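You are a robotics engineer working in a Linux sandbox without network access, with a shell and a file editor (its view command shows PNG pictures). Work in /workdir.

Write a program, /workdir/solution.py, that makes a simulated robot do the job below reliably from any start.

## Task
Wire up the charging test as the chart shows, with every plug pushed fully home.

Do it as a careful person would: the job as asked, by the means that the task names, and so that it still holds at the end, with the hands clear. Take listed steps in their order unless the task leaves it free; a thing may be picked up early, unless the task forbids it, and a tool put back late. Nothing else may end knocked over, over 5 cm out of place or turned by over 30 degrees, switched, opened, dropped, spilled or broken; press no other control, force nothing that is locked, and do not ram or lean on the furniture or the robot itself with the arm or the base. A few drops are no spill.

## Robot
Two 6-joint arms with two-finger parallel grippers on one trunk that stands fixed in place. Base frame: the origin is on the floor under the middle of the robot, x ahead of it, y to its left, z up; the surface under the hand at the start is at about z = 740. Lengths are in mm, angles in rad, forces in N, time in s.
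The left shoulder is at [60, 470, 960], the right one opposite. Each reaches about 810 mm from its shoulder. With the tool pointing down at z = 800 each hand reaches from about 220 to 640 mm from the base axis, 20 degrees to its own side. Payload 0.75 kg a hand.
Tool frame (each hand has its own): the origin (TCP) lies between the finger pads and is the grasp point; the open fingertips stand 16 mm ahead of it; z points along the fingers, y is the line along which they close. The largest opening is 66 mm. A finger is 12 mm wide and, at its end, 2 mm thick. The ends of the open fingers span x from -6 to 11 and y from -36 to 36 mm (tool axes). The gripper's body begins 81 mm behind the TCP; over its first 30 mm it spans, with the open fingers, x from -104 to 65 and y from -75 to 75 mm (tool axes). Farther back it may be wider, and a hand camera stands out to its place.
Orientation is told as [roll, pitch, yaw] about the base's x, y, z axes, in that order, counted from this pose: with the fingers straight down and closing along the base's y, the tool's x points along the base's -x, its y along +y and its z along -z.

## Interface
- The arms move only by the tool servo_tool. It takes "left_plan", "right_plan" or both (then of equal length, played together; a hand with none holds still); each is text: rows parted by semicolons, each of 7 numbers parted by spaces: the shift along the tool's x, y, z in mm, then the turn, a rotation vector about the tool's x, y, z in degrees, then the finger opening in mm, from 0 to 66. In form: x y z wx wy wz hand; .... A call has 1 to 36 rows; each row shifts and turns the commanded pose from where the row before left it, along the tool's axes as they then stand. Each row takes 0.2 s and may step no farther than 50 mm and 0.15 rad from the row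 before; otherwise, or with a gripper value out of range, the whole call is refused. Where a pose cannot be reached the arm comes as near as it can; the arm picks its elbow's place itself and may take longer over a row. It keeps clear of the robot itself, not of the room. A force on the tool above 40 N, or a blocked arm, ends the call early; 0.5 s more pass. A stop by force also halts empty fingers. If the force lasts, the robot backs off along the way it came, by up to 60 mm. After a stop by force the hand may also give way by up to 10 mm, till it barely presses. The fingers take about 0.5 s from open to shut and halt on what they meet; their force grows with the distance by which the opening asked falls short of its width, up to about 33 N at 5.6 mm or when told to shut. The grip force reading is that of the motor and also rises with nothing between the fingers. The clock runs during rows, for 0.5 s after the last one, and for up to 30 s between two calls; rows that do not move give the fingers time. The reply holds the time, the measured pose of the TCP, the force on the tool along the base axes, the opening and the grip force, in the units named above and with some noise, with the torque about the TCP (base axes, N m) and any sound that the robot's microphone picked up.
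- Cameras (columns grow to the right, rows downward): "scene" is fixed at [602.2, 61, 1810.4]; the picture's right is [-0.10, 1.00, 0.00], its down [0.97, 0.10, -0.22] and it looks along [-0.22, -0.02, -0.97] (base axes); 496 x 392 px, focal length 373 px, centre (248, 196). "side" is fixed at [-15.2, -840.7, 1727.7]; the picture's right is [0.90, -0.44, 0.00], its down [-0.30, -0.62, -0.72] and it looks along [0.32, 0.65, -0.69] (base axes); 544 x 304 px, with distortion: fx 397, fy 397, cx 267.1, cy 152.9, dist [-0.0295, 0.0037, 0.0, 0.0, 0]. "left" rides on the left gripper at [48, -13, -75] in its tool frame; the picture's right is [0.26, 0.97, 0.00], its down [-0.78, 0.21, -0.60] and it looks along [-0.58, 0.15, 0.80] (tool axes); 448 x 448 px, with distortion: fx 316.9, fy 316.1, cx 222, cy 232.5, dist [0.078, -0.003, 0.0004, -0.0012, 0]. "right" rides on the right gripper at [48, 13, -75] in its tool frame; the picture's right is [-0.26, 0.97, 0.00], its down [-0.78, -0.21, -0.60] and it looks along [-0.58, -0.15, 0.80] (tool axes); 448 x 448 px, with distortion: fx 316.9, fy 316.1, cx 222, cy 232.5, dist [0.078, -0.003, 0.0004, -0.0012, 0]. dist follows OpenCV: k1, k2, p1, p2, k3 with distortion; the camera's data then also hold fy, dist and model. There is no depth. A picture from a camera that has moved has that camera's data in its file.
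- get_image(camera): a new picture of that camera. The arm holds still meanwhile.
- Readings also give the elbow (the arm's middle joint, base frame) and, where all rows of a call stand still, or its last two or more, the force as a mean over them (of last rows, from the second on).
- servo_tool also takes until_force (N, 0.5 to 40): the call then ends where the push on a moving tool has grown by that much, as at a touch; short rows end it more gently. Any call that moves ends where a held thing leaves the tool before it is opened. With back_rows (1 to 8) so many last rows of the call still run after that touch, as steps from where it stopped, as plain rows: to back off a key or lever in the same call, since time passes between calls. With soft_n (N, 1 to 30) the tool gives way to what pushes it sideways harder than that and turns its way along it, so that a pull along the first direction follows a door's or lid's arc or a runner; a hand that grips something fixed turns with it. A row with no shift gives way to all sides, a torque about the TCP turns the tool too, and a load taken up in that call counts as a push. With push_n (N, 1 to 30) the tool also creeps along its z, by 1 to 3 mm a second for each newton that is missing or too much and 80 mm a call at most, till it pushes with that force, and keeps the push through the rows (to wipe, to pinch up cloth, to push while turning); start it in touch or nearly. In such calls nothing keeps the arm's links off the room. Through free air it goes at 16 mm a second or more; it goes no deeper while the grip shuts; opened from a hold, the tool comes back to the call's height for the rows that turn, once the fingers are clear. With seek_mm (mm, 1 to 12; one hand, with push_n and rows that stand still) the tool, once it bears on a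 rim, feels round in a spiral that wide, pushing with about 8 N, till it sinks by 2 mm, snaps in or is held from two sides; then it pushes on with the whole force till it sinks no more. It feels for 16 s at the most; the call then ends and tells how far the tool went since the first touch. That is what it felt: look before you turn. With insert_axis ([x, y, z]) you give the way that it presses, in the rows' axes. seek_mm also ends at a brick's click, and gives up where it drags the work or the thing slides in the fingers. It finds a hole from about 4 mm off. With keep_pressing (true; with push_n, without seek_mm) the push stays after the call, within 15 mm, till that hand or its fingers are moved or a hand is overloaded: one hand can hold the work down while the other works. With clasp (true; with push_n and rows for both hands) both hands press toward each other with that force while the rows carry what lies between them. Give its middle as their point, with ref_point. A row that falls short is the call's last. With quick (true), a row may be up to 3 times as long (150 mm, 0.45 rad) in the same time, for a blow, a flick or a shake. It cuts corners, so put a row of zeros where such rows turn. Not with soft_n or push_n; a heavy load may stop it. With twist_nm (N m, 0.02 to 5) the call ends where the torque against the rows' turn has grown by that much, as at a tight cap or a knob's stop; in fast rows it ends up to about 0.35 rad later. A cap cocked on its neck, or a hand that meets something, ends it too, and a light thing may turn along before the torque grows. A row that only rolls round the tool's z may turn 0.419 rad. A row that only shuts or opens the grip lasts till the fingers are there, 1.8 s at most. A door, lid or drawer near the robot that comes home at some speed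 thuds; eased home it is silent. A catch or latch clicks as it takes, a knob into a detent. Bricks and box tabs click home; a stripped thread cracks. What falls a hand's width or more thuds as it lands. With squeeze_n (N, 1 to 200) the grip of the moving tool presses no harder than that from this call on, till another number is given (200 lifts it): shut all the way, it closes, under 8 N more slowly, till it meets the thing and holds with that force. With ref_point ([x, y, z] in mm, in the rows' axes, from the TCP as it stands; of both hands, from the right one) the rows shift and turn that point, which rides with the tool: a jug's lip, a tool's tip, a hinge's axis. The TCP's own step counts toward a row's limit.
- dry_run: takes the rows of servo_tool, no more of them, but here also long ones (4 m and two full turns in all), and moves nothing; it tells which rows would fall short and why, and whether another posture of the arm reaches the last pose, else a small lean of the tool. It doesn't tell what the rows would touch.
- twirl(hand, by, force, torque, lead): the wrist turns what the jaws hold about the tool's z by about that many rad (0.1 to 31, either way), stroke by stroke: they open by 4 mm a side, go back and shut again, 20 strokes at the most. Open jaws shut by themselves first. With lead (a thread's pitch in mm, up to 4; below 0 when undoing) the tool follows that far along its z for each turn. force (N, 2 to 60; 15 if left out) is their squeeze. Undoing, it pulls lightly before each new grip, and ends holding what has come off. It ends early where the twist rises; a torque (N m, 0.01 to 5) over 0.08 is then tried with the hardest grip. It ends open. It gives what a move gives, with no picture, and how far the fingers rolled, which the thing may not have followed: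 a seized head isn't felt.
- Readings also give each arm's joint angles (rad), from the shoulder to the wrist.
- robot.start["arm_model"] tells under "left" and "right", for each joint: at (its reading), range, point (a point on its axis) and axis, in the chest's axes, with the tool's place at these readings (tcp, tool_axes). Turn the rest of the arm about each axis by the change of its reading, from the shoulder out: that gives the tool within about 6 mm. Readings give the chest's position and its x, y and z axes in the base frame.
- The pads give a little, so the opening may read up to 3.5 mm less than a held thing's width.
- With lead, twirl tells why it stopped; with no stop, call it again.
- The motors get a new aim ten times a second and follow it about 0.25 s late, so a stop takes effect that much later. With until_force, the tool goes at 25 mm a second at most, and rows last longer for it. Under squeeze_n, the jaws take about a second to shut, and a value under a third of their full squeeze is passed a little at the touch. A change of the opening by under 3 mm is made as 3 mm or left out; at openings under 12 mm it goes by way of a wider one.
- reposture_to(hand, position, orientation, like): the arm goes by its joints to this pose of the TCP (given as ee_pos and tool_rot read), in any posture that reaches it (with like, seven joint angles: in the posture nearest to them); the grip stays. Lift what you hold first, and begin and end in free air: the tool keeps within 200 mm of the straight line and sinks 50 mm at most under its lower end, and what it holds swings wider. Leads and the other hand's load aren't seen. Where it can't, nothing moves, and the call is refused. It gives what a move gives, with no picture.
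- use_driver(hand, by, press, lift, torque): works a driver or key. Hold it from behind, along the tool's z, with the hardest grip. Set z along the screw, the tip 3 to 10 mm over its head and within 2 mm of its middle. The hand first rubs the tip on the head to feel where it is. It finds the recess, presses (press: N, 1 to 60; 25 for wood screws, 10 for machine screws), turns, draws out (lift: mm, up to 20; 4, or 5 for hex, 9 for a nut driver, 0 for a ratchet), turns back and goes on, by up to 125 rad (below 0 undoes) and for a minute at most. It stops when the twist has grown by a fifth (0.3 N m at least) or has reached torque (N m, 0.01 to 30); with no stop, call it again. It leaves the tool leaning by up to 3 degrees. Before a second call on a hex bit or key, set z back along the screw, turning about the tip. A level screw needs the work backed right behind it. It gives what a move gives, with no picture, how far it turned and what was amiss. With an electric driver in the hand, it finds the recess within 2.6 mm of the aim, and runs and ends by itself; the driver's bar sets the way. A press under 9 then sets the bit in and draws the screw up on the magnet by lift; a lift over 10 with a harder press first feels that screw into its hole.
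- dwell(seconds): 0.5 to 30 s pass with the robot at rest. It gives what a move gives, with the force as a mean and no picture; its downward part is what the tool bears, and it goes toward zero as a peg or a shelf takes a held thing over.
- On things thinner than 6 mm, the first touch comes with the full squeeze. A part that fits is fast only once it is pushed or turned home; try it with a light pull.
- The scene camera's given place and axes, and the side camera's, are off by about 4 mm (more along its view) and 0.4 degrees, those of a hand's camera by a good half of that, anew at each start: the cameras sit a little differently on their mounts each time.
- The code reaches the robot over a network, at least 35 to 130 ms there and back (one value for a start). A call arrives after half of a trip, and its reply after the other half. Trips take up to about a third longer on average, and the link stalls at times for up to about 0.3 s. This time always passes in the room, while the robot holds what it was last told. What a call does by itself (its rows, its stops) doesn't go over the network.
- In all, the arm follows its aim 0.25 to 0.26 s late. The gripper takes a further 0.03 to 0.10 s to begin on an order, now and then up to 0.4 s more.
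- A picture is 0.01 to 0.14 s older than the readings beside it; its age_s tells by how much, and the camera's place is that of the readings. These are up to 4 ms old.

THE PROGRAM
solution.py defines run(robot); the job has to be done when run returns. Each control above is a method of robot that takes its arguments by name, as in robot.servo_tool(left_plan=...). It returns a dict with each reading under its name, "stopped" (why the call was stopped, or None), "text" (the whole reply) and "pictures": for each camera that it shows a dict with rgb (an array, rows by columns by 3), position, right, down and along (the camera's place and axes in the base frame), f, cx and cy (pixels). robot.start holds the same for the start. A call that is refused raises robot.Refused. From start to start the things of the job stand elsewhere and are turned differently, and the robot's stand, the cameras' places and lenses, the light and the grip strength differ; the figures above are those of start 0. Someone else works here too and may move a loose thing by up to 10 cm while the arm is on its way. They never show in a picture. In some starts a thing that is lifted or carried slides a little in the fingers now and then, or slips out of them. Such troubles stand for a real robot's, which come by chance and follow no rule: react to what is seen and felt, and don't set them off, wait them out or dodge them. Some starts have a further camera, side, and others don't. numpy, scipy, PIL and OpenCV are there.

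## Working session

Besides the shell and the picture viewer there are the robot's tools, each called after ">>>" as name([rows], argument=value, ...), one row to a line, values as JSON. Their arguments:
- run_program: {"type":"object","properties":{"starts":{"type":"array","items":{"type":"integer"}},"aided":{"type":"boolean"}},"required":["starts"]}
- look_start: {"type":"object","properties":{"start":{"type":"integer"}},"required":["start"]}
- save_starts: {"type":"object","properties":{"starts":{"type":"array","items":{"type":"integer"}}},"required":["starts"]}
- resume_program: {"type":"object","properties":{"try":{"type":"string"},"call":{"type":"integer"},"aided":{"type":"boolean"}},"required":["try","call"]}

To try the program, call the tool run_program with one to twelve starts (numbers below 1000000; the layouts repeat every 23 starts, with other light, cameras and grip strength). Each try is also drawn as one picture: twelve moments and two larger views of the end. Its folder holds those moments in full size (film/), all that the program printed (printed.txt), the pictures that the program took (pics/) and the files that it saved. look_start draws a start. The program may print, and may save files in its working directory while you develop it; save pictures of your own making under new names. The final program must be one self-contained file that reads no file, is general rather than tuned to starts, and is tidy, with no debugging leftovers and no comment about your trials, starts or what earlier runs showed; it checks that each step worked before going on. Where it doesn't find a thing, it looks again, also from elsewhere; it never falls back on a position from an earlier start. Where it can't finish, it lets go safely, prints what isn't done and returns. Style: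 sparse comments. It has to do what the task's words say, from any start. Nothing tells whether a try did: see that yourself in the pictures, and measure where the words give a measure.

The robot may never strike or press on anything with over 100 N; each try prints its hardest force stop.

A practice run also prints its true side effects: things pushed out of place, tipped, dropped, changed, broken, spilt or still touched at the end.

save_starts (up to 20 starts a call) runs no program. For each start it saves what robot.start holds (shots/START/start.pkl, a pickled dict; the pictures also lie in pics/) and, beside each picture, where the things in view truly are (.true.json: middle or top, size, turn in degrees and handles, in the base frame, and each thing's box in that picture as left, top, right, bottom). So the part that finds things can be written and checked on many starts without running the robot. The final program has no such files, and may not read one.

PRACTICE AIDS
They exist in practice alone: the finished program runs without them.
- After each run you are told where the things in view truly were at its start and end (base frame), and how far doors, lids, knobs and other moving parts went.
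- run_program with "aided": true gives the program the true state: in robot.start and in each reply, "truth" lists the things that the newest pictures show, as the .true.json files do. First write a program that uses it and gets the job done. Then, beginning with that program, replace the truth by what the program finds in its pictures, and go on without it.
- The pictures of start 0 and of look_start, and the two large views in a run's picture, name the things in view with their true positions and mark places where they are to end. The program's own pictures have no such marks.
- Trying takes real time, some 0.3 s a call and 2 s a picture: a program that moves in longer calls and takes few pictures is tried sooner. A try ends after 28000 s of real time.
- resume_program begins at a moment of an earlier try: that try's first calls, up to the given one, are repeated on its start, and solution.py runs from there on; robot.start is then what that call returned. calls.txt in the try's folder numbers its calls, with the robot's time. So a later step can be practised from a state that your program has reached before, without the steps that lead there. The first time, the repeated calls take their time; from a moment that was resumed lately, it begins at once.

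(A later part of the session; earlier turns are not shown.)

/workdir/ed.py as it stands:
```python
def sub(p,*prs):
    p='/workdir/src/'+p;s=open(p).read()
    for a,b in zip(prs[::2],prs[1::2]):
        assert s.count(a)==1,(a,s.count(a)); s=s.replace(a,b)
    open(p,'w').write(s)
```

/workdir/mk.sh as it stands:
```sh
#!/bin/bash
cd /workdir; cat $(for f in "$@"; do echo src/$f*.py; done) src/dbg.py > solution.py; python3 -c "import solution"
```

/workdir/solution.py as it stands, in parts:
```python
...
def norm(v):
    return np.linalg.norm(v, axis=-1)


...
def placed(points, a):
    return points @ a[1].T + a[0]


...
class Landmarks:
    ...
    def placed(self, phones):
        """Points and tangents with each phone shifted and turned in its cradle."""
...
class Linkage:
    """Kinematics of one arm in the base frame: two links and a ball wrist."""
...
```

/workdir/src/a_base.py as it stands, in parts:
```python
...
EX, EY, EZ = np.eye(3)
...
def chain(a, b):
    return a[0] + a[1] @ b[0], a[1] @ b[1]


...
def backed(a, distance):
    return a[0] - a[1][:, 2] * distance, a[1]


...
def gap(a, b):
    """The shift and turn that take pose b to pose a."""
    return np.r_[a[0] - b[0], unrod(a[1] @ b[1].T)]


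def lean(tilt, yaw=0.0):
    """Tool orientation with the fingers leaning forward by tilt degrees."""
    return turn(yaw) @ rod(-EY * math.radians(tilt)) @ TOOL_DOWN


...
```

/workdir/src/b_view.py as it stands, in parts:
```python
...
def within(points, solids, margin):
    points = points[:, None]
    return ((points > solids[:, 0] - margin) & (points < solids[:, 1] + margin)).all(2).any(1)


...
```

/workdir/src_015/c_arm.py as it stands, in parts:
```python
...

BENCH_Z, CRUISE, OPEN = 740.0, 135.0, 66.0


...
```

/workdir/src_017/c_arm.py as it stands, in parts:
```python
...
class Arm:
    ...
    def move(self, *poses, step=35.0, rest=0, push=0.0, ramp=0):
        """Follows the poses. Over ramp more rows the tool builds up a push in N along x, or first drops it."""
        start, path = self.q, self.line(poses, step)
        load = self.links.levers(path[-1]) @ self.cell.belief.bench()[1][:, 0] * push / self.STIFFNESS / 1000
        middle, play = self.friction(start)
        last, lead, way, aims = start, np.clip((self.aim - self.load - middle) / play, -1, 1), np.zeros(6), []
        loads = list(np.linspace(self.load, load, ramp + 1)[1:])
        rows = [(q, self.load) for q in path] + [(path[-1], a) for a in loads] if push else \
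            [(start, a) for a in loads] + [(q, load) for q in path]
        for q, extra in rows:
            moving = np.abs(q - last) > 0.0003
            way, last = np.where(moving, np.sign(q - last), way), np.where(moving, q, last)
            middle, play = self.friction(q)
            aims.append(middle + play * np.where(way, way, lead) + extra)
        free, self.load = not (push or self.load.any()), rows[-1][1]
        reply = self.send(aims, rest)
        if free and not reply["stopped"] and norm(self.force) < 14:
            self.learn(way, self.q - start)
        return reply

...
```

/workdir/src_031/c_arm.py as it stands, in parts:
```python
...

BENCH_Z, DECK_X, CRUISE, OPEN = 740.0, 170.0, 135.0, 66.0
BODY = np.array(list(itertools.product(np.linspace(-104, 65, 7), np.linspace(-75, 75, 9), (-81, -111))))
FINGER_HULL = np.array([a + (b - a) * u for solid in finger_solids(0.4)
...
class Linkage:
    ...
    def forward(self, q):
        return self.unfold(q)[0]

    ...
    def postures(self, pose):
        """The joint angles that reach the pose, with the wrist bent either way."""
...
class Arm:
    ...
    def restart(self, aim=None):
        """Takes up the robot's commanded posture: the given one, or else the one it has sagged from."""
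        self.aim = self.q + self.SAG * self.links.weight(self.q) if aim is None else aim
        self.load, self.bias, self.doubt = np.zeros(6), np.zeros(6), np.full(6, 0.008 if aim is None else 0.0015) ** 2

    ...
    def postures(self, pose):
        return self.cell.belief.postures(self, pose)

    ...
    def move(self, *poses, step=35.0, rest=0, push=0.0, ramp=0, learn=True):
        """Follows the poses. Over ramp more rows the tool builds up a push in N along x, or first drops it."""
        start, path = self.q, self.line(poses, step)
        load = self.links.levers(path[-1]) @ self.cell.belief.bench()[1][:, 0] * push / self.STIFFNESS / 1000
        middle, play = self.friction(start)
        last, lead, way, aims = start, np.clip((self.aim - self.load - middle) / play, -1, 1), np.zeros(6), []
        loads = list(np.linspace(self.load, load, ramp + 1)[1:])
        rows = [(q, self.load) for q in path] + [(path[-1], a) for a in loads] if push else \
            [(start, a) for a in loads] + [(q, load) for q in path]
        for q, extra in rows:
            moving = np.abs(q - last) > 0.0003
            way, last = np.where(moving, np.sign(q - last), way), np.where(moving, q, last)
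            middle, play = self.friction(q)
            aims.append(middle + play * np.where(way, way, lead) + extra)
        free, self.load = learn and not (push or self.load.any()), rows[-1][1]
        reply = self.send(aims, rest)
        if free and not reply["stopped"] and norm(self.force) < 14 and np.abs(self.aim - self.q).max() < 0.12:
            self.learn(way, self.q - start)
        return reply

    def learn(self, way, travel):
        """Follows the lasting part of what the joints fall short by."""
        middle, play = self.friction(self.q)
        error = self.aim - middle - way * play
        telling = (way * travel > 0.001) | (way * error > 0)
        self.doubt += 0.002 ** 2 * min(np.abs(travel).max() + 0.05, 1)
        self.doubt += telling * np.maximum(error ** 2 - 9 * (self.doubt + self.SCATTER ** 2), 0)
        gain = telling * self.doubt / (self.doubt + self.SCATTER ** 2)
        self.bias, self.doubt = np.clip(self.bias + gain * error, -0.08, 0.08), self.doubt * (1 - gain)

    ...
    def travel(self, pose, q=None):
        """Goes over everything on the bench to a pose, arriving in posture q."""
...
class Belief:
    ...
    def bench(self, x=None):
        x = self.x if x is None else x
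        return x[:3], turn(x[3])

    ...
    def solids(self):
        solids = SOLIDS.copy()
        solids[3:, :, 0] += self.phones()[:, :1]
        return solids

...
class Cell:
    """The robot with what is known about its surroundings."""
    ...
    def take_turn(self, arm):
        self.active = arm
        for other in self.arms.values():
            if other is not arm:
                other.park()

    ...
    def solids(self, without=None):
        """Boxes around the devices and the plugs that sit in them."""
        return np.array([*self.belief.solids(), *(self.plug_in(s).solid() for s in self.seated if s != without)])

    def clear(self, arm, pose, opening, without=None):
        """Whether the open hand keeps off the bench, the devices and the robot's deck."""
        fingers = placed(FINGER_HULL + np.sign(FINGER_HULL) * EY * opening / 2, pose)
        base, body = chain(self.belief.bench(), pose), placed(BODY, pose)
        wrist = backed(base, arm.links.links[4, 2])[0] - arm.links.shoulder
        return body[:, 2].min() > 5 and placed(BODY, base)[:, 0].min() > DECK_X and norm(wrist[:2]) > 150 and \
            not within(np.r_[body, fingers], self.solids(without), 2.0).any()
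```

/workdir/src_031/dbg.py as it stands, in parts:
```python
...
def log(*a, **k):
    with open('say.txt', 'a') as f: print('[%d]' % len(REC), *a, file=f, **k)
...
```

```bash
cd /workdir && cut -c1-700 runs/032_start13/say.txt | head -60
```

```text
[2] 110 40 230 left hand would fall short: row 10, 11, 12, 13, 14, 15, 16, 17 (row 10: the arm would meet the robot's body; short by 11.0 mm and 0.0 rad; no clear posture reaches the last pose from here)
[2] 110 40 270 left hand would fall short: row 10, 11, 12, 13, 14, 15, 16, 17 (row 10: the arm would meet the robot's body; short by 10.0 mm and 0.0 rad; no clear posture reaches the last pose from here; it does with the tool turned by [-0.279, 0.367, -0.227] rad about the base axes)
[2] 110 40 290 left hand would fall short: row 16, 17 (row 16: the arm would meet the robot's body; short by 6.0 mm and 0.0 rad; another posture of the arm reaches the last pose)
[2] 110 40 310 every row is in reach
[2] 110 24 230 left hand would fall short: row 12, 13, 14, 15, 16, 17 (row 12: the arm would meet the robot's body; short by 6.0 mm and 0.0 rad; no clear posture reaches the last pose from here)
[2] 110 24 270 left hand would fall short: row 13, 14, 15, 16, 17 (row 13: the arm would meet the robot's body; short by 9.0 mm and 0.0 rad; no clear posture reaches the last pose from here; it does with the tool turned by [-0.175, 0.192, -0.07] rad about the base axes)
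[2] 110 24 290 every row is in reach
[2] 110 24 310 every row is in reach
[2] 210 40 230 left hand would fall short: row 10, 11, 12, 13, 14, 15, 16, 17 (row 10: the arm would meet the robot's body; short by 11.0 mm and 0.0 rad; no clear posture reaches the last pose from here)
[2] 210 40 270 left hand would fall short: row 10, 11, 12, 13, 14, 15, 16, 17 (row 10: the arm would meet the robot's body; short by 9.0 mm and 0.0 rad; no clear posture reaches the last pose from here; it does with the tool turned by [-0.279, 0.367, -0.227] rad about the base axes)
[2] 210 40 290 left hand would fall short: row 16, 17 (row 16: the arm would meet the robot's body; short by 9.0 mm and 0.0 rad; another posture of the arm reaches the last pose)
[2] 210 40 310 every row is in reach
[2] 210 24 230 left hand would fall short: row 12, 13, 14, 15, 16, 17 (row 12: the arm would meet the robot's body; short by 6.0 mm and 0.0 rad; no clear posture reaches the last pose from here)
[2] 210 24 270 left hand would fall short: row 13, 14, 15, 16, 17 (row 13: the arm would meet the robot's body; short by 8.0 mm and 0.0 rad; no clear posture reaches the last pose from here; it does with the tool turned by [-0.175, 0.192, -0.07] rad about the base axes)
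[2] 210 24 290 every row is in reach
[2] 210 24 310 every row is in reach
```

```bash
cd /workdir && cat > src/y5.py <<'EOF'

def run(robot):
    import re
    cell = Cell(robot)
    out = []
    for name in ('left', 'right'):
      arm = cell.arms[name]
      cell.take_turn(arm)
      def dry(poses):
        here, rows = arm.links.forward(arm.aim), []
        for goal in poses:
            d = gap(goal, here); R = here[1]
            rows.append([*(R.T @ d[:3]), *np.degrees(R.T @ d[3:]), 30]); here = goal
        plan = "; ".join(" ".join(f"{v:.3f}" for v in row) for row in rows)
        return robot.dry_run(**{name + '_plan': plan})
      for y in ((0, 160, 330) if name == 'left' else (-200,)):
        for yaw in (0, -0.5, -1.0, -1.6, 0.5, 1.0, 1.6, 3.14):
          for tilt in (48, 40, 24, 10, -10) if name == 'left' else (40, 15):
            pose = (np.array([340, y, 150.]), lean(tilt, yaw))
            if max(map(arm.links.room, arm.postures(pose))) < 0.08: continue
            try: arm.travel(pose)
            except Exception as e:
                log(e); continue
            for z in (748, 775, 805):
                poses = [(np.array([x, y, z]), lean(tilt, yaw)) for x in range(340, 165, -5)]
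                t = dry(poses)['text']
                m = re.search(r"row (\d+): ([^;]*); short by ([\d.]+)", t)
                out.append((name, y, yaw, tilt, z, m and (poses[int(m[1]) - 1][0][0], m[2], float(m[3])), arm.q.copy()))
                log(out[-1])
    pickle.dump(out, open('deck.pkl', 'wb'))
EOF
./mk.sh a_ b_ c_ d_ e_ f_ y5
```

```text
(no output)
```

>>> run_program(starts=[13])

```text
start 13: the program ran to its end; ended at 362 s after 528 calls; force stops 0; side effects: none; picture: runs/033_start13/film.png
truly, at the start (base frame, mm): charging lead middle [306.0, 300.0, 742.0]; wide plug middle [398.0, 346.0, 744.0], turned -94.0 degrees; narrow plug middle [391.0, 242.0, 744.0], turned -94.0 degrees; charging lead middle [228.0, 157.0, 742.0]; wide plug middle [316.0, 211.0, 744.0], turned -89.0 degrees; narrow plug middle [318.0, 107.0, 744.0], turned -89.0 degrees; charging lead middle [273.0, -55.0, 742.0]; wide plug middle [370.0, -19.0, 744.0], turned -101.0 degrees; narrow plug middle [351.0, -122.0, 744.0], turned -101.0 degrees; charging lead middle [256.0, -455.0, 742.0]; wide plug middle [309.0, -366.0, 744.0], turned -62.0 degrees; narrow plug middle [359.0, -458.0, 744.0], turned -62.0 degrees; power lead middle [269.0, -207.0, 742.0]; round plug middle [368.0, -177.0, 745.0], turned -103.0 degrees; round plug middle [345.0, -278.0, 745.0], turned -103.0 degrees; cased phone middle [511.0, 113.0, 776.0], turned -90.0 degrees
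truly, at the end (base frame, mm): charging lead middle [306.0, 300.0, 742.0]; wide plug middle [398.0, 346.0, 744.0], turned -94.0 degrees; narrow plug middle [391.0, 242.0, 744.0], turned -94.0 degrees; charging lead middle [228.0, 157.0, 742.0]; wide plug middle [316.0, 211.0, 744.0], turned -89.0 degrees; narrow plug middle [318.0, 107.0, 744.0], turned -89.0 degrees; charging lead middle [273.0, -55.0, 742.0]; wide plug middle [370.0, -19.0, 744.0], turned -101.0 degrees; narrow plug middle [351.0, -122.0, 744.0], turned -101.0 degrees; charging lead middle [256.0, -455.0, 742.0]; wide plug middle [309.0, -366.0, 744.0], turned -62.0 degrees; narrow plug middle [359.0, -458.0, 744.0], turned -62.0 degrees; power lead middle [269.0, -207.0, 742.0]; round plug middle [368.0, -177.0, 745.0], turned -103.0 degrees; round plug middle [345.0, -278.0, 745.0], turned -103.0 degrees; cased phone middle [511.0, -368.0, 776.0], turned -90.0 degrees
```

```bash
cd /workdir && cat > q40.py <<'EOF'
import pickle,numpy as np,collections
import solution as S
D=pickle.load(open('runs/033_start13/deck.pkl','rb'))
print(collections.Counter(d[5] and d[5][1] for d in D))
T=collections.defaultdict(list)
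for name,y,yaw,tilt,z,m,q in D:
    if m and 'body' in m[1]:
        x=m[0]+m[2]
        B=S.placed(S.BODY,(np.array([x,y,z]),S.lean(tilt,yaw)))
        T[name,y,yaw,tilt].append('%3.0f(%3.0f,%3.0f)'%(x,B[:,0].min(),B[B[:,0].argmin(),2]))
    else: T[name,y,yaw,tilt].append('%12s'%(m and '%d %s'%(m[0],m[1][:7])))
for k,v in T.items(): print(k[0][0],'%4d %4.1f %3d'%k[1:],*v)
EOF
python3 q40.py
```

```text
Counter({"the arm would meet the robot's body": 361, 'joint 6 at its end (1 is at the shoulder)': 11, "the arm can't take that pose from this posture": 4, None: 2})
l    0  0.0  48 332(206,774) 283(157,801) 283(157,831)
l    0  0.0  40 302(181,791) 282(161,818) 282(161,848)
l    0  0.0  24 272(167,823) 272(167,850) 224(119,880)
l    0  0.0  10 257(174,846) 247(164,873) 203(120,903)
l    0  0.0 -10 226(176,839) 197(147,866) 191(141,896)
l    0 -0.5  48 314(167,774) 288(141,801) 281(134,831)
l    0 -0.5  40 295(153,791) 279(137,818) 278(136,848)
l    0 -0.5  24 269(141,823) 269(141,850) 245(117,880)
l    0 -0.5  10 254(145,846) 244(135,873) 227(118,903)
l    0 -0.5 -10 226(146,839) 224(144,866) 216(136,896)
l    0 -1.0  40  340 the arm  340 the arm 259(130,848)
l    0 -1.0  24 272(152,823) 266(146,850) 252(132,880)
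l    0 -1.0  10 259(151,846) 249(141,873) 241(133,903)
l    0 -1.0 -10 244(154,839) 240(150,866) 232(142,896)
l    0 -1.6  48 253(178,879) 253(178,906) 238(163,936)
l    0 -1.6  40 252(176,877) 251(175,904) 237(161,934)
l    0 -1.6  24 253(176,864) 250(173,891) 235(158,921)
l    0 -1.6  10 253(175,846) 238(160,873) 234(156,903)
l    0 -1.6 -10 255(176,839) 239(160,866) 236(157,896)
l    0  0.5  48 308(161,774) 287(140,801) 268(121,831)
l    0  0.5  40 283(141,791) 277(135,818) 264(122,848)
l    0  0.5  24 261(133,823) 254(126,850) 243(115,880)
l    0  0.5  10 241(132,846) 238(129,873) 226(117,903)
l    0  0.5 -10 223(143,839) 223(143,866) 214(134,896)
l    0  1.0  24 271(151,823) 263(143,850) 250(130,880)
l    0  1.0  10 258(150,846) 248(140,873) 238(130,903)
l    0  1.0 -10 243(153,839) 239(149,866) 230(140,896)
l    0  1.6  10 253(175,846) 239(161,873) 234(156,903)
l    0  1.6 -10 255(176,839) 239(160,866) 235(156,896)
l    0  3.1  10 195(107,846) 195(107,873) 191(103,903)
l    0  3.1 -10 304(182,839) 213( 91,866) 203( 81,896)
l  160  0.0  48 327(201,774) 283(157,801) 282(156,831)
l  160  0.0  40 281(160,791) 281(160,818) 281(160,848)
l  160  0.0  24 271(166,823) 271(166,850) 221(116,880)
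l  160  0.0  10 255(172,846) 245(162,873) 202(119,903)
l  160  0.0 -10 224(174,839) 197(147,866) 190(140,896)
l  160 -0.5  48 313(166,774) 287(140,801) 280(133,831)
l  160 -0.5  40 280(138,791) 278(136,818) 278(136,848)
l  160 -0.5  24 267(139,823) 267(139,850) 243(115,880)
l  160 -0.5  10 253(144,846) 241(132,873) 224(115,903)
l  160 -0.5 -10 224(144,839) 223(143,866) 214(134,896)
l  160 -1.0  48 286(155,774) 285(154,801) 261(130,831)
l  160 -1.0  40  275 joint 6 279(150,818) 260(131,848)
l  160 -1.0  24 274(154,823) 263(143,850) 250(130,880)
l  160 -1.0  10 257(149,846) 248(140,873) 238(130,903)
l  160 -1.0 -10 242(152,839) 238(148,866) 230(140,896)
l  160 -1.6  48 251(176,879) 251(176,906) 237(162,936)
l  160 -1.6  40 252(176,877) 251(175,904) 237(161,934)
l  160 -1.6  24 253(176,864) 250(173,891) 235(158,921)
l  160 -1.6  10 253(175,846) 238(160,873) 234(156,903)
l  160 -1.6 -10 254(175,839) 239(160,866) 235(156,896)
l  160  0.5  48 314(167,774) 287(140,801) 268(121,831)
l  160  0.5  40 290(148,791) 277(135,818) 264(122,848)
l  160  0.5  24 261(133,823) 254(126,850) 243(115,880)
l  160  0.5  10 242(133,846) 238(129,873) 225(116,903)
l  160  0.5 -10 224(144,839) 224(144,866) 215(135,896)
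l  160  1.0  48 285(154,774) 285(154,801) 261(130,831)
l  160  1.0  40 282(153,791) 279(150,818) 259(130,848)
l  160  1.0  24 271(151,823) 263(143,850) 249(129,880)
l  160  1.0  10 258(150,846) 248(140,873) 238(130,903)
l  160  1.0 -10 243(153,839) 239(149,866) 230(140,896)
l  160  1.6  48 252(177,879) 251(176,906) 236(161,936)
l  160  1.6  40 252(176,877) 251(175,904) 236(160,934)
l  160  1.6  24 253(176,864) 250(173,891) 235(158,921)
l  160  1.6  10 253(175,846) 238(160,873) 233(155,903)
l  160  1.6 -10 254(175,839) 239(160,866) 235(156,896)
l  160  3.1  48         None 186(176,906) 191(181,936)
l  160  3.1  40 176(148,877) 186(158,904) 190(162,934)
l  160  3.1  24 185(123,864) 187(125,891) 188(126,921)
l  160  3.1  10 195(107,846) 195(107,873) 191(103,903)
l  160  3.1 -10 304(182,839) 213( 91,866) 203( 81,896)
l  330  0.0  48  340 joint 6  340 joint 6 282(156,831)
l  330  0.0  40  325 joint 6 280(159,818) 280(159,848)
l  330  0.0  24 271(166,823) 271(166,850) 221(116,880)
l  330  0.0  10 255(172,846) 245(162,873) 201(118,903)
l  330  0.0 -10 224(174,839) 197(147,866) 190(140,896)
l  330 -0.5  48 306(159,774) 289(142,801) 280(133,831)
l  330 -0.5  24  340 the arm  340 the arm 242(114,880)
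l  330 -0.5  10 253(144,846) 241(132,873) 224(115,903)
l  330 -0.5 -10 224(144,839) 223(143,866) 214(134,896)
l  330 -1.0  48  340 joint 6  330 joint 6  275 joint 6
l  330 -1.0  40  325 joint 6  280 joint 6 258(129,848)
l  330 -1.0  24 271(151,823) 263(143,850) 250(130,880)
l  330 -1.0  10 258(150,846) 248(140,873) 238(130,903)
l  330 -1.0 -10 243(153,839) 239(149,866) 230(140,896)
l  330 -1.6  48 252(177,879) 251(176,906) 237(162,936)
l  330 -1.6  40  250 joint 6 251(175,904) 237(161,934)
l  330 -1.6  24 253(176,864) 250(173,891) 236(159,921)
l  330 -1.6  10 253(175,846) 238(160,873) 234(156,903)
l  330 -1.6 -10 254(175,839) 239(160,866) 235(156,896)
l  330  0.5  48 314(167,774) 287(140,801) 268(121,831)
l  330  0.5  40 292(150,791) 277(135,818) 264(122,848)
l  330  0.5  24 261(133,823) 254(126,850) 242(114,880)
l  330  0.5  10 241(132,846) 238(129,873) 224(115,903)
l  330  0.5 -10 224(144,839) 224(144,866) 214(134,896)
l  330  1.0  48 285(154,774) 285(154,801) 261(130,831)
l  330  1.0  40 281(152,791) 279(150,818) 259(130,848)
l  330  1.0  24 271(151,823) 262(142,850) 249(129,880)
l  330  1.0  10 258(150,846) 248(140,873) 238(130,903)
l  330  1.0 -10 243(153,839) 239(149,866) 230(140,896)
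l  330  1.6  48 252(177,879) 252(177,906) 237(162,936)
l  330  1.6  40 253(177,877) 252(176,904) 237(161,934)
l  330  1.6  24 253(176,864) 250(173,891) 236(159,921)
l  330  1.6  10 254(176,846) 239(161,873) 234(156,903)
l  330  1.6 -10 255(176,839) 240(161,866) 236(157,896)
l  330  3.1  48         None 186(176,906) 191(181,936)
l  330  3.1  40 176(148,877) 186(158,904) 190(162,934)
l  330  3.1  24 185(123,864) 187(125,891) 188(126,921)
l  330  3.1  10 195(107,846) 195(107,873) 191(103,903)
l  330  3.1 -10 304(182,839) 214( 92,866) 203( 81,896)
r -200  0.0  40 304(183,791) 282(161,818) 281(160,848)
r -200  0.0  15 262(170,838) 260(168,865) 207(115,895)
r -200 -0.5  40 293(151,791) 278(136,818) 266(124,848)
r -200 -0.5  15 250(134,838) 245(129,865) 231(115,895)
r -200 -1.0  40 282(153,791) 281(152,818) 259(130,848)
r -200 -1.0  15 262(149,838) 250(137,865) 243(130,895)
r -200 -1.6  40 254(178,877) 253(177,904) 238(162,934)
r -200 -1.6  15 255(178,853) 239(162,880) 236(159,910)
r -200  0.5  40 280(138,791) 278(136,818) 278(136,848)
r -200  0.5  15 258(142,838) 253(137,865) 229(113,895)
r -200  1.0  40  275 joint 6 279(150,818) 259(130,848)
r -200  1.0  15 262(149,838) 250(137,865) 241(128,895)
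r -200  1.6  40 253(177,877) 252(176,904) 237(161,934)
r -200  1.6  15 253(176,853) 238(161,880) 234(157,910)
r -200  3.1  40 177(149,877) 186(158,904) 190(162,934)
r -200  3.1  15 190(110,853) 191(111,880) 188(108,910)
```

```bash
cd /workdir && cat > q41.py <<'EOF'
import pickle,numpy as np,collections
from scipy.optimize import minimize
import solution as S
np.set_printoptions(precision=0,suppress=True,linewidth=200)
D=pickle.load(open('runs/033_start13/deck.pkl','rb'))
L=pickle.load(open('runs/033_start13/log.pkl','rb'))[0]
lk=S.Linkage(L['arm_model']['left'],np.array(L['chest position']));print(lk.links)
rows=[(S.lean(t,yaw),z,m[0]+m[2],(n,y,yaw,t,z)) for n,y,yaw,t,z,m,q in D if m and 'body' in m[1]]
R=np.array([r[0] for r in rows]);Z=np.array([r[1] for r in rows]);X=np.array([r[2] for r in rows])
def balls(p):
    return np.array([[p[2],0,p[3],p[4]],[p[5],p[6],p[7],p[8]],[p[5],-p[6],p[7],p[8]],[0,0,p[9],p[10]],[p[11],0,p[12],p[13]]])
def lim(p,B=None):
    B=balls(p) if B is None else B
    P=np.einsum('nij,kj->nki',R,B[:,:3]);dz=np.maximum(P[...,2]+Z[:,None]-p[1],0)
    s=B[:,3]**2-dz**2
    return np.where(s>0,p[0]+np.sqrt(np.maximum(s,0)),p[0]+s/20).__sub__(P[...,0]).max(1)
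def loss(p):
    e=lim(p)-X
    return np.where(e<0,6*e**2,np.minimum(e**2,30*np.abs(e))).mean()
best=None;rng=np.random.default_rng(0)
for k in range(12):
    p0=np.array([150,815,50,-90,40,0,60,-95,40,-190,60,-80,-90,40.])+rng.normal(0,10,14)
    r=minimize(loss,p0,method='Powell');r=minimize(loss,r.x,method='Nelder-Mead',options=dict(maxiter=6000))
    if best is None or r.fun<best.fun: best=r
    print(round(r.fun),r.x)
e=lim(best.x)-X;print(np.percentile(e,[0,5,25,50,75,95,100]))
for i in np.argsort(e)[:8]: print(rows[i][3],round(e[i]))
for i in np.argsort(e)[-8:]: print(rows[i][3],round(e[i]))
EOF
python3 q41.py
```

```text
[[  0.   0.   0.]
 [ 60.   0. 300.]
 [  0.   0. 300.]
 [  0.   0.   0.]
 [  0.   0. 200.]
 [  0.   0.   0.]]
311 [ 231.  848.    5.  -86.  -11.  -12.   -5.  -60.   17. -275.   71. -217. -516.   53.]
141 [ 230.  854.    4. -273.  -18.    2.  -20.  -70.    3. -304.   83.  -37. -134.   23.]
141 [  230.   851.   -81. -3408.    56.     3.   -20.   -66.     3.  -275.    67.   -36.  -132.   -25.]
102 [ 143.  821.    6.   -0.   51.    5.  -23.  -75.  -88. -663.   96.  -51. -183. -126.]
233 [-1309.   281.  1647.    28.     0.  -436. -1537. -2499.  2276.  1574.   331.   -14.   -85.  1660.]
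120 [ 228.  852.  -36. -133.   26.   -2.  -26.  -67.    1. -268.   61.    1.  -83.    7.]
227 [ 249.  854.   -7.  -68.   -2. -400.    1. -447.  -86. -298.   77.  -32. -118.   -6.]
230 [  249.   852.    -5.   -67.     1.   -47.    -0.  -151.    31. -9208.  -154.   -31.  -116.     5.]
106 [ 192.  837.  -41. -152.   67.   -0.  -27.  -65.   37. -242.   54.   46.  -80.    4.]
127 [  160.   820.    44.  -159.    24.     3.   -19.   -69.    75. -5111. -3324.  -104.  -306.   210.]
228 [   245.    857.     -6.    -69.      5.    506.      0.  -1263.    -93. -10981.   1501.    -35.   -124.    -11.]
237 [  250.   862.   -11.   -77.    -2.   -62.    -0.  -191.    56. -1415.  -821. -1063. -1440.   267.]
[-9. -7. -0.  3. 10. 18. 28.]
('right', -200, 0, 15, 775) -9
('left', 0, 0, 24, 775) -9
('left', 0, -1.0, -10, 805) -9
('left', 0, 0, 10, 748) -9
('left', 0, 0, 40, 805) -9
('left', 330, 0, 24, 775) -8
('left', 160, 0, 24, 775) -8
('left', 160, 0, 40, 805) -8
('left', 160, 3.14, -10, 775) 21
('left', 0, 0, 10, 805) 24
('left', 160, 0, 10, 805) 25
('left', 0, 0, 24, 805) 25
('left', 330, 0, 10, 805) 26
('right', -200, 0, 15, 805) 28
('left', 330, 0, 24, 805) 28
('left', 160, 0, 24, 805) 28
```

```bash
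cd /workdir && cat >> q41.py <<'EOF'
print('----')
def balls(p): return np.array([[p[2],0,p[3],p[4]],[0,p[5],p[6],p[7]],[0,-p[5],p[6],p[7]],[0,0,-200,p[8]]])
from scipy.optimize import differential_evolution
def loss2(p):
    e=lim(p)-X
    return np.where(e<0,25*e**2,np.minimum(e**2,20*np.abs(e))).mean()
r=differential_evolution(loss2,[(120,180),(780,840),(20,70),(-130,-50),(20,80),(0,70),(-120,-50),(20,90),(30,110)],seed=1,maxiter=300,tol=1e-4)
print(r.fun,r.x);e=lim(r.x)-X;print(np.percentile(e,[0,5,25,50,75,95,100]))
for i in np.argsort(e)[:5]: print(rows[i][3],round(e[i]))
for i in np.argsort(e)[-8:]: print(rows[i][3],round(e[i]))
for r_,ee in zip(rows,e):
    if r_[3][:2]==('left',160) and r_[3][2] in(0,.5,-1.): print(r_[3][2:],round(r_[2]),round(ee),end=' | ')
EOF
sed -i 's/for k in range(12)/for k in range(1)/' q41.py; python3 q41.py | sed -n '/----/,$p'
```

```text
----
449.9489848800908 [ 175.  792.   22. -123.   49.    0.  -56.   90.   91.]
[-30.  -1.   6.  12.  19.  50.  60.]
('left', 0, 3.14, -10, 748) -30
('left', 330, 3.14, -10, 748) -30
('left', 160, 3.14, -10, 748) -30
('left', 0, -1.0, -10, 805) -4
('left', 0, -1.0, 10, 805) -3
('left', 0, 3.14, -10, 775) 53
('left', 160, 3.14, -10, 775) 53
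('left', 160, 3.14, 24, 748) 57
('left', 330, 3.14, 24, 748) 57
('left', 160, 3.14, 10, 748) 60
('left', 0, 3.14, 10, 748) 60
('left', 330, 3.14, 10, 748) 60
('right', -200, 3.14, 15, 748) 60
(0, 48, 748) 327 5 | (0, 48, 775) 283 21 | (0, 48, 805) 282 9 | (0, 40, 748) 281 23 | (0, 40, 775) 281 16 | (0, 40, 805) 281 0 | (0, 24, 748) 271 16 | (0, 24, 775) 271 10 | (0, 24, 805) 221 39 | (0, 10, 748) 255 19 | (0, 10, 775) 245 21 | (0, 10, 805) 202 41 | (0, -10, 748) 224 31 | (0, -10, 775) 197 50 | (0, -10, 805) 190 34 | (-1.0, 48, 748) 286 1 | (-1.0, 48, 775) 285 0 | (-1.0, 48, 805) 261 11 | (-1.0, 40, 775) 279 2 | (-1.0, 40, 805) 260 5 | (-1.0, 24, 748) 274 3 | (-1.0, 24, 775) 263 7 | (-1.0, 24, 805) 250 0 | (-1.0, 10, 748) 257 13 | (-1.0, 10, 775) 248 14 | (-1.0, 10, 805) 238 0 | (-1.0, -10, 748) 242 17 | (-1.0, -10, 775) 238 13 | (-1.0, -10, 805) 230 -2 | (0.5, 48, 748) 314 0 | (0.5, 48, 775) 287 12 | (0.5, 48, 805) 268 18 | (0.5, 40, 748) 290 7 | (0.5, 40, 775) 277 16 | (0.5, 40, 805) 264 13 | (0.5, 24, 748) 261 24 | (0.5, 24, 775) 254 24 | (0.5, 24, 805) 243 15 | (0.5, 10, 748) 242 31 | (0.5, 10, 775) 238 27 | (0.5, 10, 805) 225 17 | (0.5, -10, 748) 224 32 | (0.5, -10, 775) 224 24 | (0.5, -10, 805) 215 10 | 
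```

```bash
cd /workdir && cat > q42.py <<'EOF'
import pickle,glob,numpy as np
import solution as S
np.set_printoptions(linewidth=200,precision=3,suppress=True)
A=[];big=[]
for d in sorted(glob.glob('runs/029*')+glob.glob('runs/030*')+glob.glob('runs/031*')):
    try: L=pickle.load(open(d+'/log.pkl','rb'))
    except Exception: continue
    lk={h:S.Linkage(L[0]['arm_model'][h],np.array(L[0]['chest position'])) for h in S.HANDS}
    for i,r in enumerate(L[1:],1):
        if r['tool']!='servo_tool' or r['stopped']: continue
        h='left' if 'left_plan' in r['args'] else 'right'
        aim,q,_=r['aim'][h];F=S.norm(np.array(r[h+'_contact_force']))
        lag=S.norm(lk[h].forward(aim)[0]-lk[h].forward(q)[0]);dq=np.abs(aim-q)
        if F<14:
            A.append([lag,dq.max(),F])
            if lag>14 or dq.max()>.07: big.append((d[5:],i,round(lag),round(dq.max(),2),dq.argmax()+1,round(F),np.array(r[h+'_ee_pos']).round().astype(int).tolist()))
A=np.array(A);print(len(A));print(np.percentile(A,[50,90,99,99.5],axis=0))
last=None
for b in big:
    if last and last[0]==b[0] and b[1]-last[1]<3: last=b; continue
    print(*b);last=b
EOF
python3 q42.py | head -80
```

```text
7916
[[11.332  0.02   5.935]
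 [23.182  0.039 10.822]
 [80.1    0.308 13.603]
 [85.354  0.327 13.802]]
029_start1 5 17 0.03 2 7 [415, 125, 831]
029_start1 15 22 0.04 2 4 [425, -140, 827]
029_start1 23 15 0.03 2 7 [438, -205, 985]
029_start1 41 14 0.04 2 6 [432, -315, 771]
029_start1 49 15 0.03 2 4 [439, -320, 820]
029_start1 58 21 0.03 2 4 [506, -252, 793]
029_start1 66 15 0.03 2 7 [493, -250, 817]
029_start1 77 14 0.02 2 5 [362, -355, 769]
029_start1 91 15 0.03 2 7 [512, -331, 791]
029_start1 102 17 0.03 2 12 [437, -206, 982]
029_start1 110 16 0.03 2 7 [436, 121, 985]
029_start1 119 14 0.02 6 6 [467, 126, 768]
029_start1 127 20 0.1 6 8 [475, 126, 815]
029_start1 141 23 0.03 2 6 [510, -7, 792]
029_start1 157 22 0.05 2 9 [422, -110, 758]
029_start1 169 23 0.04 2 8 [515, -204, 787]
029_start1 177 21 0.04 2 8 [518, -206, 823]
029_start1 181 18 0.03 2 12 [431, -210, 978]
029_start1 200 16 0.04 2 7 [371, -136, 769]
029_start1 207 16 0.04 2 7 [378, -138, 813]
029_start1 228 19 0.05 2 13 [438, -203, 980]
029_start1 245 16 0.04 2 7 [367, -198, 814]
029_start1 250 14 0.01 3 6 [499, -131, 786]
029_start1 253 15 0.02 2 7 [510, -133, 786]
029_start1 260 22 0.04 2 9 [495, -132, 812]
029_start1 264 19 0.04 2 11 [436, -206, 978]
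029_start1 270 15 0.02 3 14 [436, -1, 981]
029_start1 287 15 0.03 2 6 [426, 167, 817]
029_start1 293 15 0.02 3 9 [496, 75, 793]
029_start1 302 14 0.02 3 6 [512, 75, 794]
029_start1 316 18 0.03 3 7 [333, -29, 765]
029_start1 325 32 0.04 2 4 [336, -41, 819]
029_start1 330 15 0.03 3 8 [502, 156, 793]
029_start1 339 60 0.08 1 13 [520, 158, 796]
029_start1 355 18 0.04 2 7 [437, -205, 980]
029_start1 365 16 0.03 2 8 [496, 297, 768]
029_start1 373 14 0.03 2 7 [504, 299, 818]
029_start1 379 14 0.03 6 6 [501, 248, 790]
029_start1 382 14 0.02 3 11 [510, 247, 791]
029_start1 388 16 0.03 2 7 [496, 246, 819]
029_start1 408 16 0.03 3 10 [475, 36, 857]
029_start1 419 14 0.02 2 6 [509, 34, 791]
029_start1 434 19 0.05 2 10 [436, -205, 978]
029_start10 5 27 0.03 2 4 [425, 45, 829]
029_start10 17 19 0.03 2 4 [417, -234, 875]
029_start10 25 14 0.03 2 10 [435, -299, 977]
029_start10 47 20 0.03 2 5 [355, -145, 813]
029_start10 56 22 0.04 2 9 [498, -148, 787]
029_start10 65 19 0.04 2 8 [490, -147, 815]
029_start10 69 18 0.04 2 14 [434, -178, 980]
029_start10 81 15 0.03 2 4 [359, -247, 810]
029_start10 91 28 0.03 1 11 [504, -228, 787]
029_start10 97 16 0.03 2 8 [489, -229, 816]
029_start10 103 15 0.04 2 10 [436, -300, 978]
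029_start10 127 28 0.04 2 4 [411, -48, 811]
029_start10 137 24 0.03 3 11 [506, -307, 789]
029_start10 143 14 0.03 2 7 [489, -304, 816]
029_start10 147 18 0.04 2 14 [435, -178, 979]
029_start10 158 14 0.03 2 2 [352, -245, 759]
029_start10 165 15 0.02 3 5 [347, -241, 908]
029_start10 172 23 0.04 2 8 [498, -106, 788]
029_start10 180 23 0.04 2 9 [490, -106, 814]
029_start10 184 19 0.04 2 14 [434, -178, 978]
029_start10 210 17 0.03 2 5 [480, -545, 819]
029_start10 230 24 0.03 3 11 [509, -432, 793]
029_start10 238 19 0.02 2 4 [488, -428, 873]
029_start10 267 23 0.03 3 10 [501, -352, 789]
029_start10 275 19 0.03 2 5 [481, -351, 873]
029_start10 281 14 0.04 2 10 [435, -300, 977]
029_start10 302 23 0.04 2 10 [408, 25, 814]
029_start10 310 15 0.02 3 9 [511, 78, 787]
029_start10 319 24 0.04 2 10 [499, 78, 814]
029_start10 329 15 0.02 3 9 [331, 90, 764]
029_start10 335 29 0.04 2 6 [328, 94, 825]
029_start10 342 16 0.03 3 10 [499, -26, 788]Traceback (most recent call last):
  File "/workdir/q42.py", line 21, in <module>
    print(*b);last=b
    ~~~~~^^^^
BrokenPipeError: [Errno 32] Broken pipe
```

```bash
cd /workdir && cat > q42.py <<'EOF'
import pickle,glob,numpy as np
import solution as S
np.set_printoptions(linewidth=200,precision=3,suppress=True)
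A=[];big=[]
for d in sorted(glob.glob('runs/029*')+glob.glob('runs/030*')+glob.glob('runs/031*')):
    try: L=pickle.load(open(d+'/log.pkl','rb'))
    except Exception: continue
    for i,r in enumerate(L[1:],1):
        if r['tool']!='servo_tool' or r['stopped']: continue
        h='left' if 'left_plan' in r['args'] else 'right'
        aim,q,band=r['aim'][h];F=S.norm(np.array(r[h+'_contact_force']))
        e=np.maximum(aim-q-band[1],band[0]-aim+q)
        if F<14:
            A.append([*e,F])
            if e[:3].max()>.04 or e.max()>.07: big.append((d[5:],i,e.round(2),round(F),np.array(r[h+'_ee_pos']).round().astype(int).tolist()))
A=np.array(A);print(len(A));print(np.percentile(A,[50,90,95],axis=0))
last=None
for b in big:
    if last and last[0]==b[0] and b[1]-last[1]<6: last=b; continue
    print(*b);last=b
EOF
python3 q42.py | head -60
```

```text
7916
[[ 0.    -0.001 -0.001  0.001  0.001  0.     5.935]
 [ 0.004  0.004  0.008  0.011  0.007  0.01  10.822]
 [ 0.009  0.008  0.013  0.018  0.01   0.016 12.197]]
029_start1 128 [ 0.   -0.   -0.    0.08 -0.    0.07] 8 [424, 21, 1121]
029_start1 179 [-0.    0.    0.05 -0.    0.02  0.01] 12 [320, -39, 986]
029_start1 220 [ 0.05 -0.01 -0.    0.02  0.01 -0.  ] 12 [513, -50, 786]
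029_start1 298 [ 0.05 -0.    0.01  0.01 -0.    0.  ] 12 [505, 75, 793]
029_start1 339 [0.08 0.01 0.   0.01 0.02 0.01] 13 [520, 158, 796]
029_start1 416 [ 0.05 -0.01  0.01  0.02  0.   -0.  ] 14 [504, 34, 791]
029_start10 92 [ 0.04 -0.01  0.02  0.01  0.01 -0.  ] 14 [506, -228, 787]
029_start10 314 [ 0.05 -0.01  0.01  0.02  0.   -0.  ] 11 [517, 76, 787]
029_start10 429 [ 0.05 -0.01  0.01  0.01  0.    0.  ] 10 [500, -66, 788]
029_start2 60 [ 0.05 -0.    0.01  0.01  0.01 -0.01] 10 [455, -90, 791]
029_start2 350 [ 0.07 -0.    0.02  0.02  0.01 -0.  ] 14 [456, 24, 790]
029_start2 365 [ 0.05 -0.    0.01  0.02  0.   -0.  ] 12 [450, 25, 792]
029_start2 374 [ 0.05 -0.01  0.    0.02 -0.   -0.  ] 11 [452, 25, 788]
029_start2 443 [ 0.04 -0.    0.01  0.01 -0.   -0.  ] 12 [458, 109, 791]
029_start2 498 [ 0.06 -0.01 -0.    0.02  0.   -0.  ] 14 [452, -14, 790]
029_start4 34 [-0.    0.    0.04 -0.    0.02  0.01] 13 [443, 186, 980]
029_start4 64 [ 0.04 -0.01  0.    0.01 -0.   -0.  ] 10 [513, -94, 793]
029_start4 385 [ 0.04 -0.01  0.01  0.02  0.   -0.  ] 13 [510, 108, 794]
029_start4 427 [ 0.05 -0.01  0.    0.01  0.   -0.  ] 12 [505, 22, 793]
029_start4 479 [ 0.06 -0.    0.01  0.02 -0.   -0.  ] 14 [505, -16, 795]
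029_start4 520 [ 0.05 -0.01  0.01  0.02  0.01 -0.  ] 12 [518, 198, 794]
029_start5 60 [ 0.05 -0.01  0.01  0.02  0.01 -0.  ] 13 [470, -184, 796]
029_start5 145 [ 0.06 -0.    0.    0.02 -0.   -0.  ] 9 [462, 8, 795]
029_start5 155 [ 0.06 -0.01 -0.    0.02  0.   -0.  ] 11 [464, 11, 795]
029_start5 207 [ 0.05 -0.01  0.    0.01  0.   -0.  ] 9 [463, -68, 793]
029_start5 275 [ 0.05 -0.01  0.    0.02 -0.   -0.01] 12 [458, 52, 789]
029_start5 296 [ 0.05 -0.01  0.    0.01  0.   -0.  ] 10 [462, 54, 788]
029_start5 451 [ 0.06 -0.01  0.01  0.01  0.01 -0.  ] 13 [460, 134, 790]
029_start5 485 [0.   0.02 0.04 0.   0.02 0.01] 12 [395, -27, 1106]
029_start6 59 [ 0.05 -0.01  0.    0.02  0.   -0.  ] 8 [456, 5, 792]
029_start6 138 [ 0.05 -0.01  0.    0.01  0.   -0.01] 12 [458, -34, 791]
029_start6 176 [ 0.04 -0.01  0.01  0.01  0.   -0.  ] 11 [457, -114, 791]
029_start7 138 [ 0.05 -0.01  0.01  0.02 -0.   -0.  ] 13 [504, 38, 793]
029_start7 176 [ 0.04 -0.01  0.01  0.01  0.   -0.  ] 14 [507, -141, 791]
029_start7 328 [ 0.09 -0.01  0.02  0.02  0.01 -0.  ] 14 [510, 77, 793]
029_start7 412 [ 0.06 -0.01 -0.01  0.01  0.   -0.  ] 13 [500, 6, 790]
029_start7 451 [ 0.05 -0.    0.01  0.01  0.   -0.  ] 14 [498, -65, 791]
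030_start12 142 [ 0.04 -0.01 -0.    0.01  0.   -0.  ] 12 [459, -104, 784]
030_start12 177 [ 0.05 -0.01  0.01  0.02  0.01  0.  ] 12 [460, -186, 787]
030_start12 222 [ 0.05 -0.01  0.01  0.01 -0.   -0.  ] 11 [459, -63, 785]
030_start12 332 [ 0.05 -0.    0.01  0.02  0.   -0.  ] 10 [450, 23, 792]
030_start14 135 [ 0.05 -0.01  0.01  0.02  0.   -0.  ] 12 [452, 44, 793]
030_start14 171 [ 0.08  0.01 -0.    0.03  0.01  0.01] 14 [463, -144, 792]
030_start14 253 [ 0.05 -0.01  0.    0.02 -0.   -0.  ] 12 [456, -65, 792]
030_start14 402 [ 0.04 -0.    0.01  0.01  0.   -0.01] 12 [454, 84, 792]
030_start15 217 [ 0.06 -0.    0.01  0.01 -0.   -0.  ] 13 [506, -4, 793]
030_start15 422 [ 0.05 -0.01  0.    0.02 -0.   -0.01] 13 [499, 36, 792]
030_start18 128 [0.   0.   0.06 0.01 0.02 0.02] 8 [436, 43, 1130]
030_start18 368 [ 0.05 -0.01  0.    0.02  0.   -0.  ] 12 [511, 59, 792]
030_start21 181 [ 0.04 -0.01  0.    0.02  0.01 -0.  ] 12 [466, 114, 786]
030_start21 271 [ 0.05 -0.01  0.01  0.01  0.01 -0.  ] 14 [472, 200, 788]
030_start21 510 [ 0.05 -0.01  0.01  0.02 -0.   -0.  ] 14 [460, -17, 791]
030_start32 61 [ 0.05 -0.    0.01  0.01  0.01 -0.  ] 10 [501, -38, 792]
030_start32 100 [ 0.04 -0.01  0.01  0.01  0.   -0.01] 9 [501, -110, 790]
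030_start32 325 [ 0.05 -0.01  0.    0.01  0.   -0.01] 14 [498, 57, 794]
030_start32 417 [ 0.05 -0.01  0.    0.02 -0.   -0.  ] 14 [496, 36, 795]Exception ignored on flushing sys.stdout:
BrokenPipeError: [Errno 32] Broken pipe
```

```bash
cd /workdir && cat ed.py; python3 - <<'EOF'
from ed import sub
sub('c_arm.py','''BENCH_Z, DECK_X, CRUISE, OPEN = 740.0, 170.0, 135.0, 66.0
''','''BENCH_Z, CRUISE, OPEN = 740.0, 135.0, 66.0
''',
'''        base, body = chain(self.belief.bench(), pose), placed(BODY, pose)
        wrist = backed(base, arm.links.links[4, 2])[0] - arm.links.shoulder
        return body[:, 2].min() > 5 and placed(BODY, base)[:, 0].min() > DECK_X and norm(wrist[:2]) > 150 and \\
            not within(np.r_[body, fingers], self.solids(without), 2.0).any()
''','''        body, read = placed(BODY, pose), arm.links.forward(arm.postures(pose)[0])
        neck, heel, wrist = placed(np.array([-115 * EZ, BODY[0] * [1, 0, 1], -arm.links.links[4]]), read)
        off_robot = neck[0] > 258 and (heel[0] > 185 or heel[2] > 835) and norm((wrist - arm.links.shoulder)[:2]) > 150
        return off_robot and body[:, 2].min() > 5 and not within(np.r_[body, fingers], self.solids(without), 2.0).any()
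''',
'''        if free and not reply["stopped"] and norm(self.force) < 14 and np.abs(self.aim - self.q).max() < 0.12:
            self.learn(way, self.q - start)
''','''        if free and not reply["stopped"] and norm(self.force) < 14:
            self.learn(way, self.q - start)
''',
'''        """Follows the lasting part of what the joints fall short by."""
''','''        """Follows the lasting part of what the joints fall short by; a wide gap means that the robot cut the move short."""
        if np.abs(self.aim - self.q).max() > 0.11:
            log("RESYNC", self.aim - self.q)  #D
            return self.restart()
''')
EOF
grep -n DECK_X src/*.py; cat q35.py q36.py
```

```text
def sub(p,*prs):
    p='/workdir/src/'+p;s=open(p).read()
    for a,b in zip(prs[::2],prs[1::2]):
        assert s.count(a)==1,(a,s.count(a)); s=s.replace(a,b)
    open(p,'w').write(s)
# for recorded picks near finished links: cord between the jaws
from off import *
import sys
quiet();num=lambda s:np.array([float(x) for x in re.findall(r'-?\d+\.?\d*(?:e-?\d+)?',s)])
out=[]
for d in sorted(glob.glob('runs/029*')+glob.glob('runs/03[01]*'))[int(sys.argv[1])::2]:
    if not os.path.exists(d+'/log.pkl'): continue
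    L=pickle.load(open(d+'/log.pkl','rb'));R=Rep.__new__(Rep);R.L=L;R.start=L[0];R.cell=S.Cell(R);R.B=R.cell.belief
    for l in open(d+'/say.txt'):
        m=re.match(r'\[(\d+)\] pick (\w+) (\w+) \[(.*?)\] (\S+) \((.*?)\) mess (\S+) cost (\S+) out \[(.*?)\]',l.replace('np.float64',''))
        if not m: continue
        i,kind,pos,yaw,how=int(m[1]),m[3],num(m[4]),np.radians(float(m[5])),num(m[6])
        p=S.Plug(kind,(pos,S.turn(yaw)));seated=L[i]['seated']
        hz=max([S.hazard(p,k) for k in S.CHART if set(k)<=seated],default=0)
        if (hz<.25 and float(m[7])<.3) or how[4]: continue
        job=job_at(R,i);leads=job.find_leads(job.open_links())
        plug=min((e for ld in leads for e in ld[:2]),key=lambda e:S.norm(e.pose[0]-pos))
        if S.norm(plug.pose[0]-pos)>8: continue
        sur=S.Surroundings(job.survey,plug,[R.cell.plug_in(s) for s in seated]);g=S.Grasp(plug,*how[:4])
        x,y,z=S.placed(sur.points,S.inverse(g.tool())).T;depth,y=S.PINCH[2]-z,np.abs(y)
        swept=(depth>-2)&(depth<55)&(np.abs(x-S.PINCH[0]+.085*depth)<6+.29*depth)
        new=sur.weights@(swept&(y<=g.width/2-2)&(depth>=8))
        print(d[5:],i,kind,'hz %.2f old %.1f between %.1f over %.1f'%(hz,sur.in_jaws(g.tool(),g.width,g.opening),new,sur.over(plug,plug.level())),'out',num(m[9]).round(),flush=True)
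        out.append((d[5:],i,plug,how,sur.points.astype(np.float32),sur.weights.astype(np.float32)))
pickle.dump(out,open('ds_sur%s.pkl'%sys.argv[1],'wb'))
import pickle,glob,numpy as np
np.set_printoptions(linewidth=200,precision=1,suppress=True)
F=[];G=[]
for d in sorted(glob.glob('runs/029*')+glob.glob('runs/03[01]*')):
    try: L=pickle.load(open(d+'/log.pkl','rb'))
    except Exception: continue
    for i,r in enumerate(L[1:],1):
        if r['tool']!='servo_tool': continue
        h='left' if 'left_plan' in r['args'] else 'right'
        if r[h+'_width']<18 and r[h+'_ee_pos'][2]>800 and r[h+'_ee_pos'][0]<r['x'][0]-50:
            f=np.array(r[h+'_contact_force']);F.append([np.linalg.norm(f),*f,r[h+'_ee_pos'][2]])
            if F[-1][0]>12: print(d,i,np.array(F[-1]))
F=np.array(F);print(len(F));print(np.percentile(F,[1,10,50,90,99],axis=0))
```

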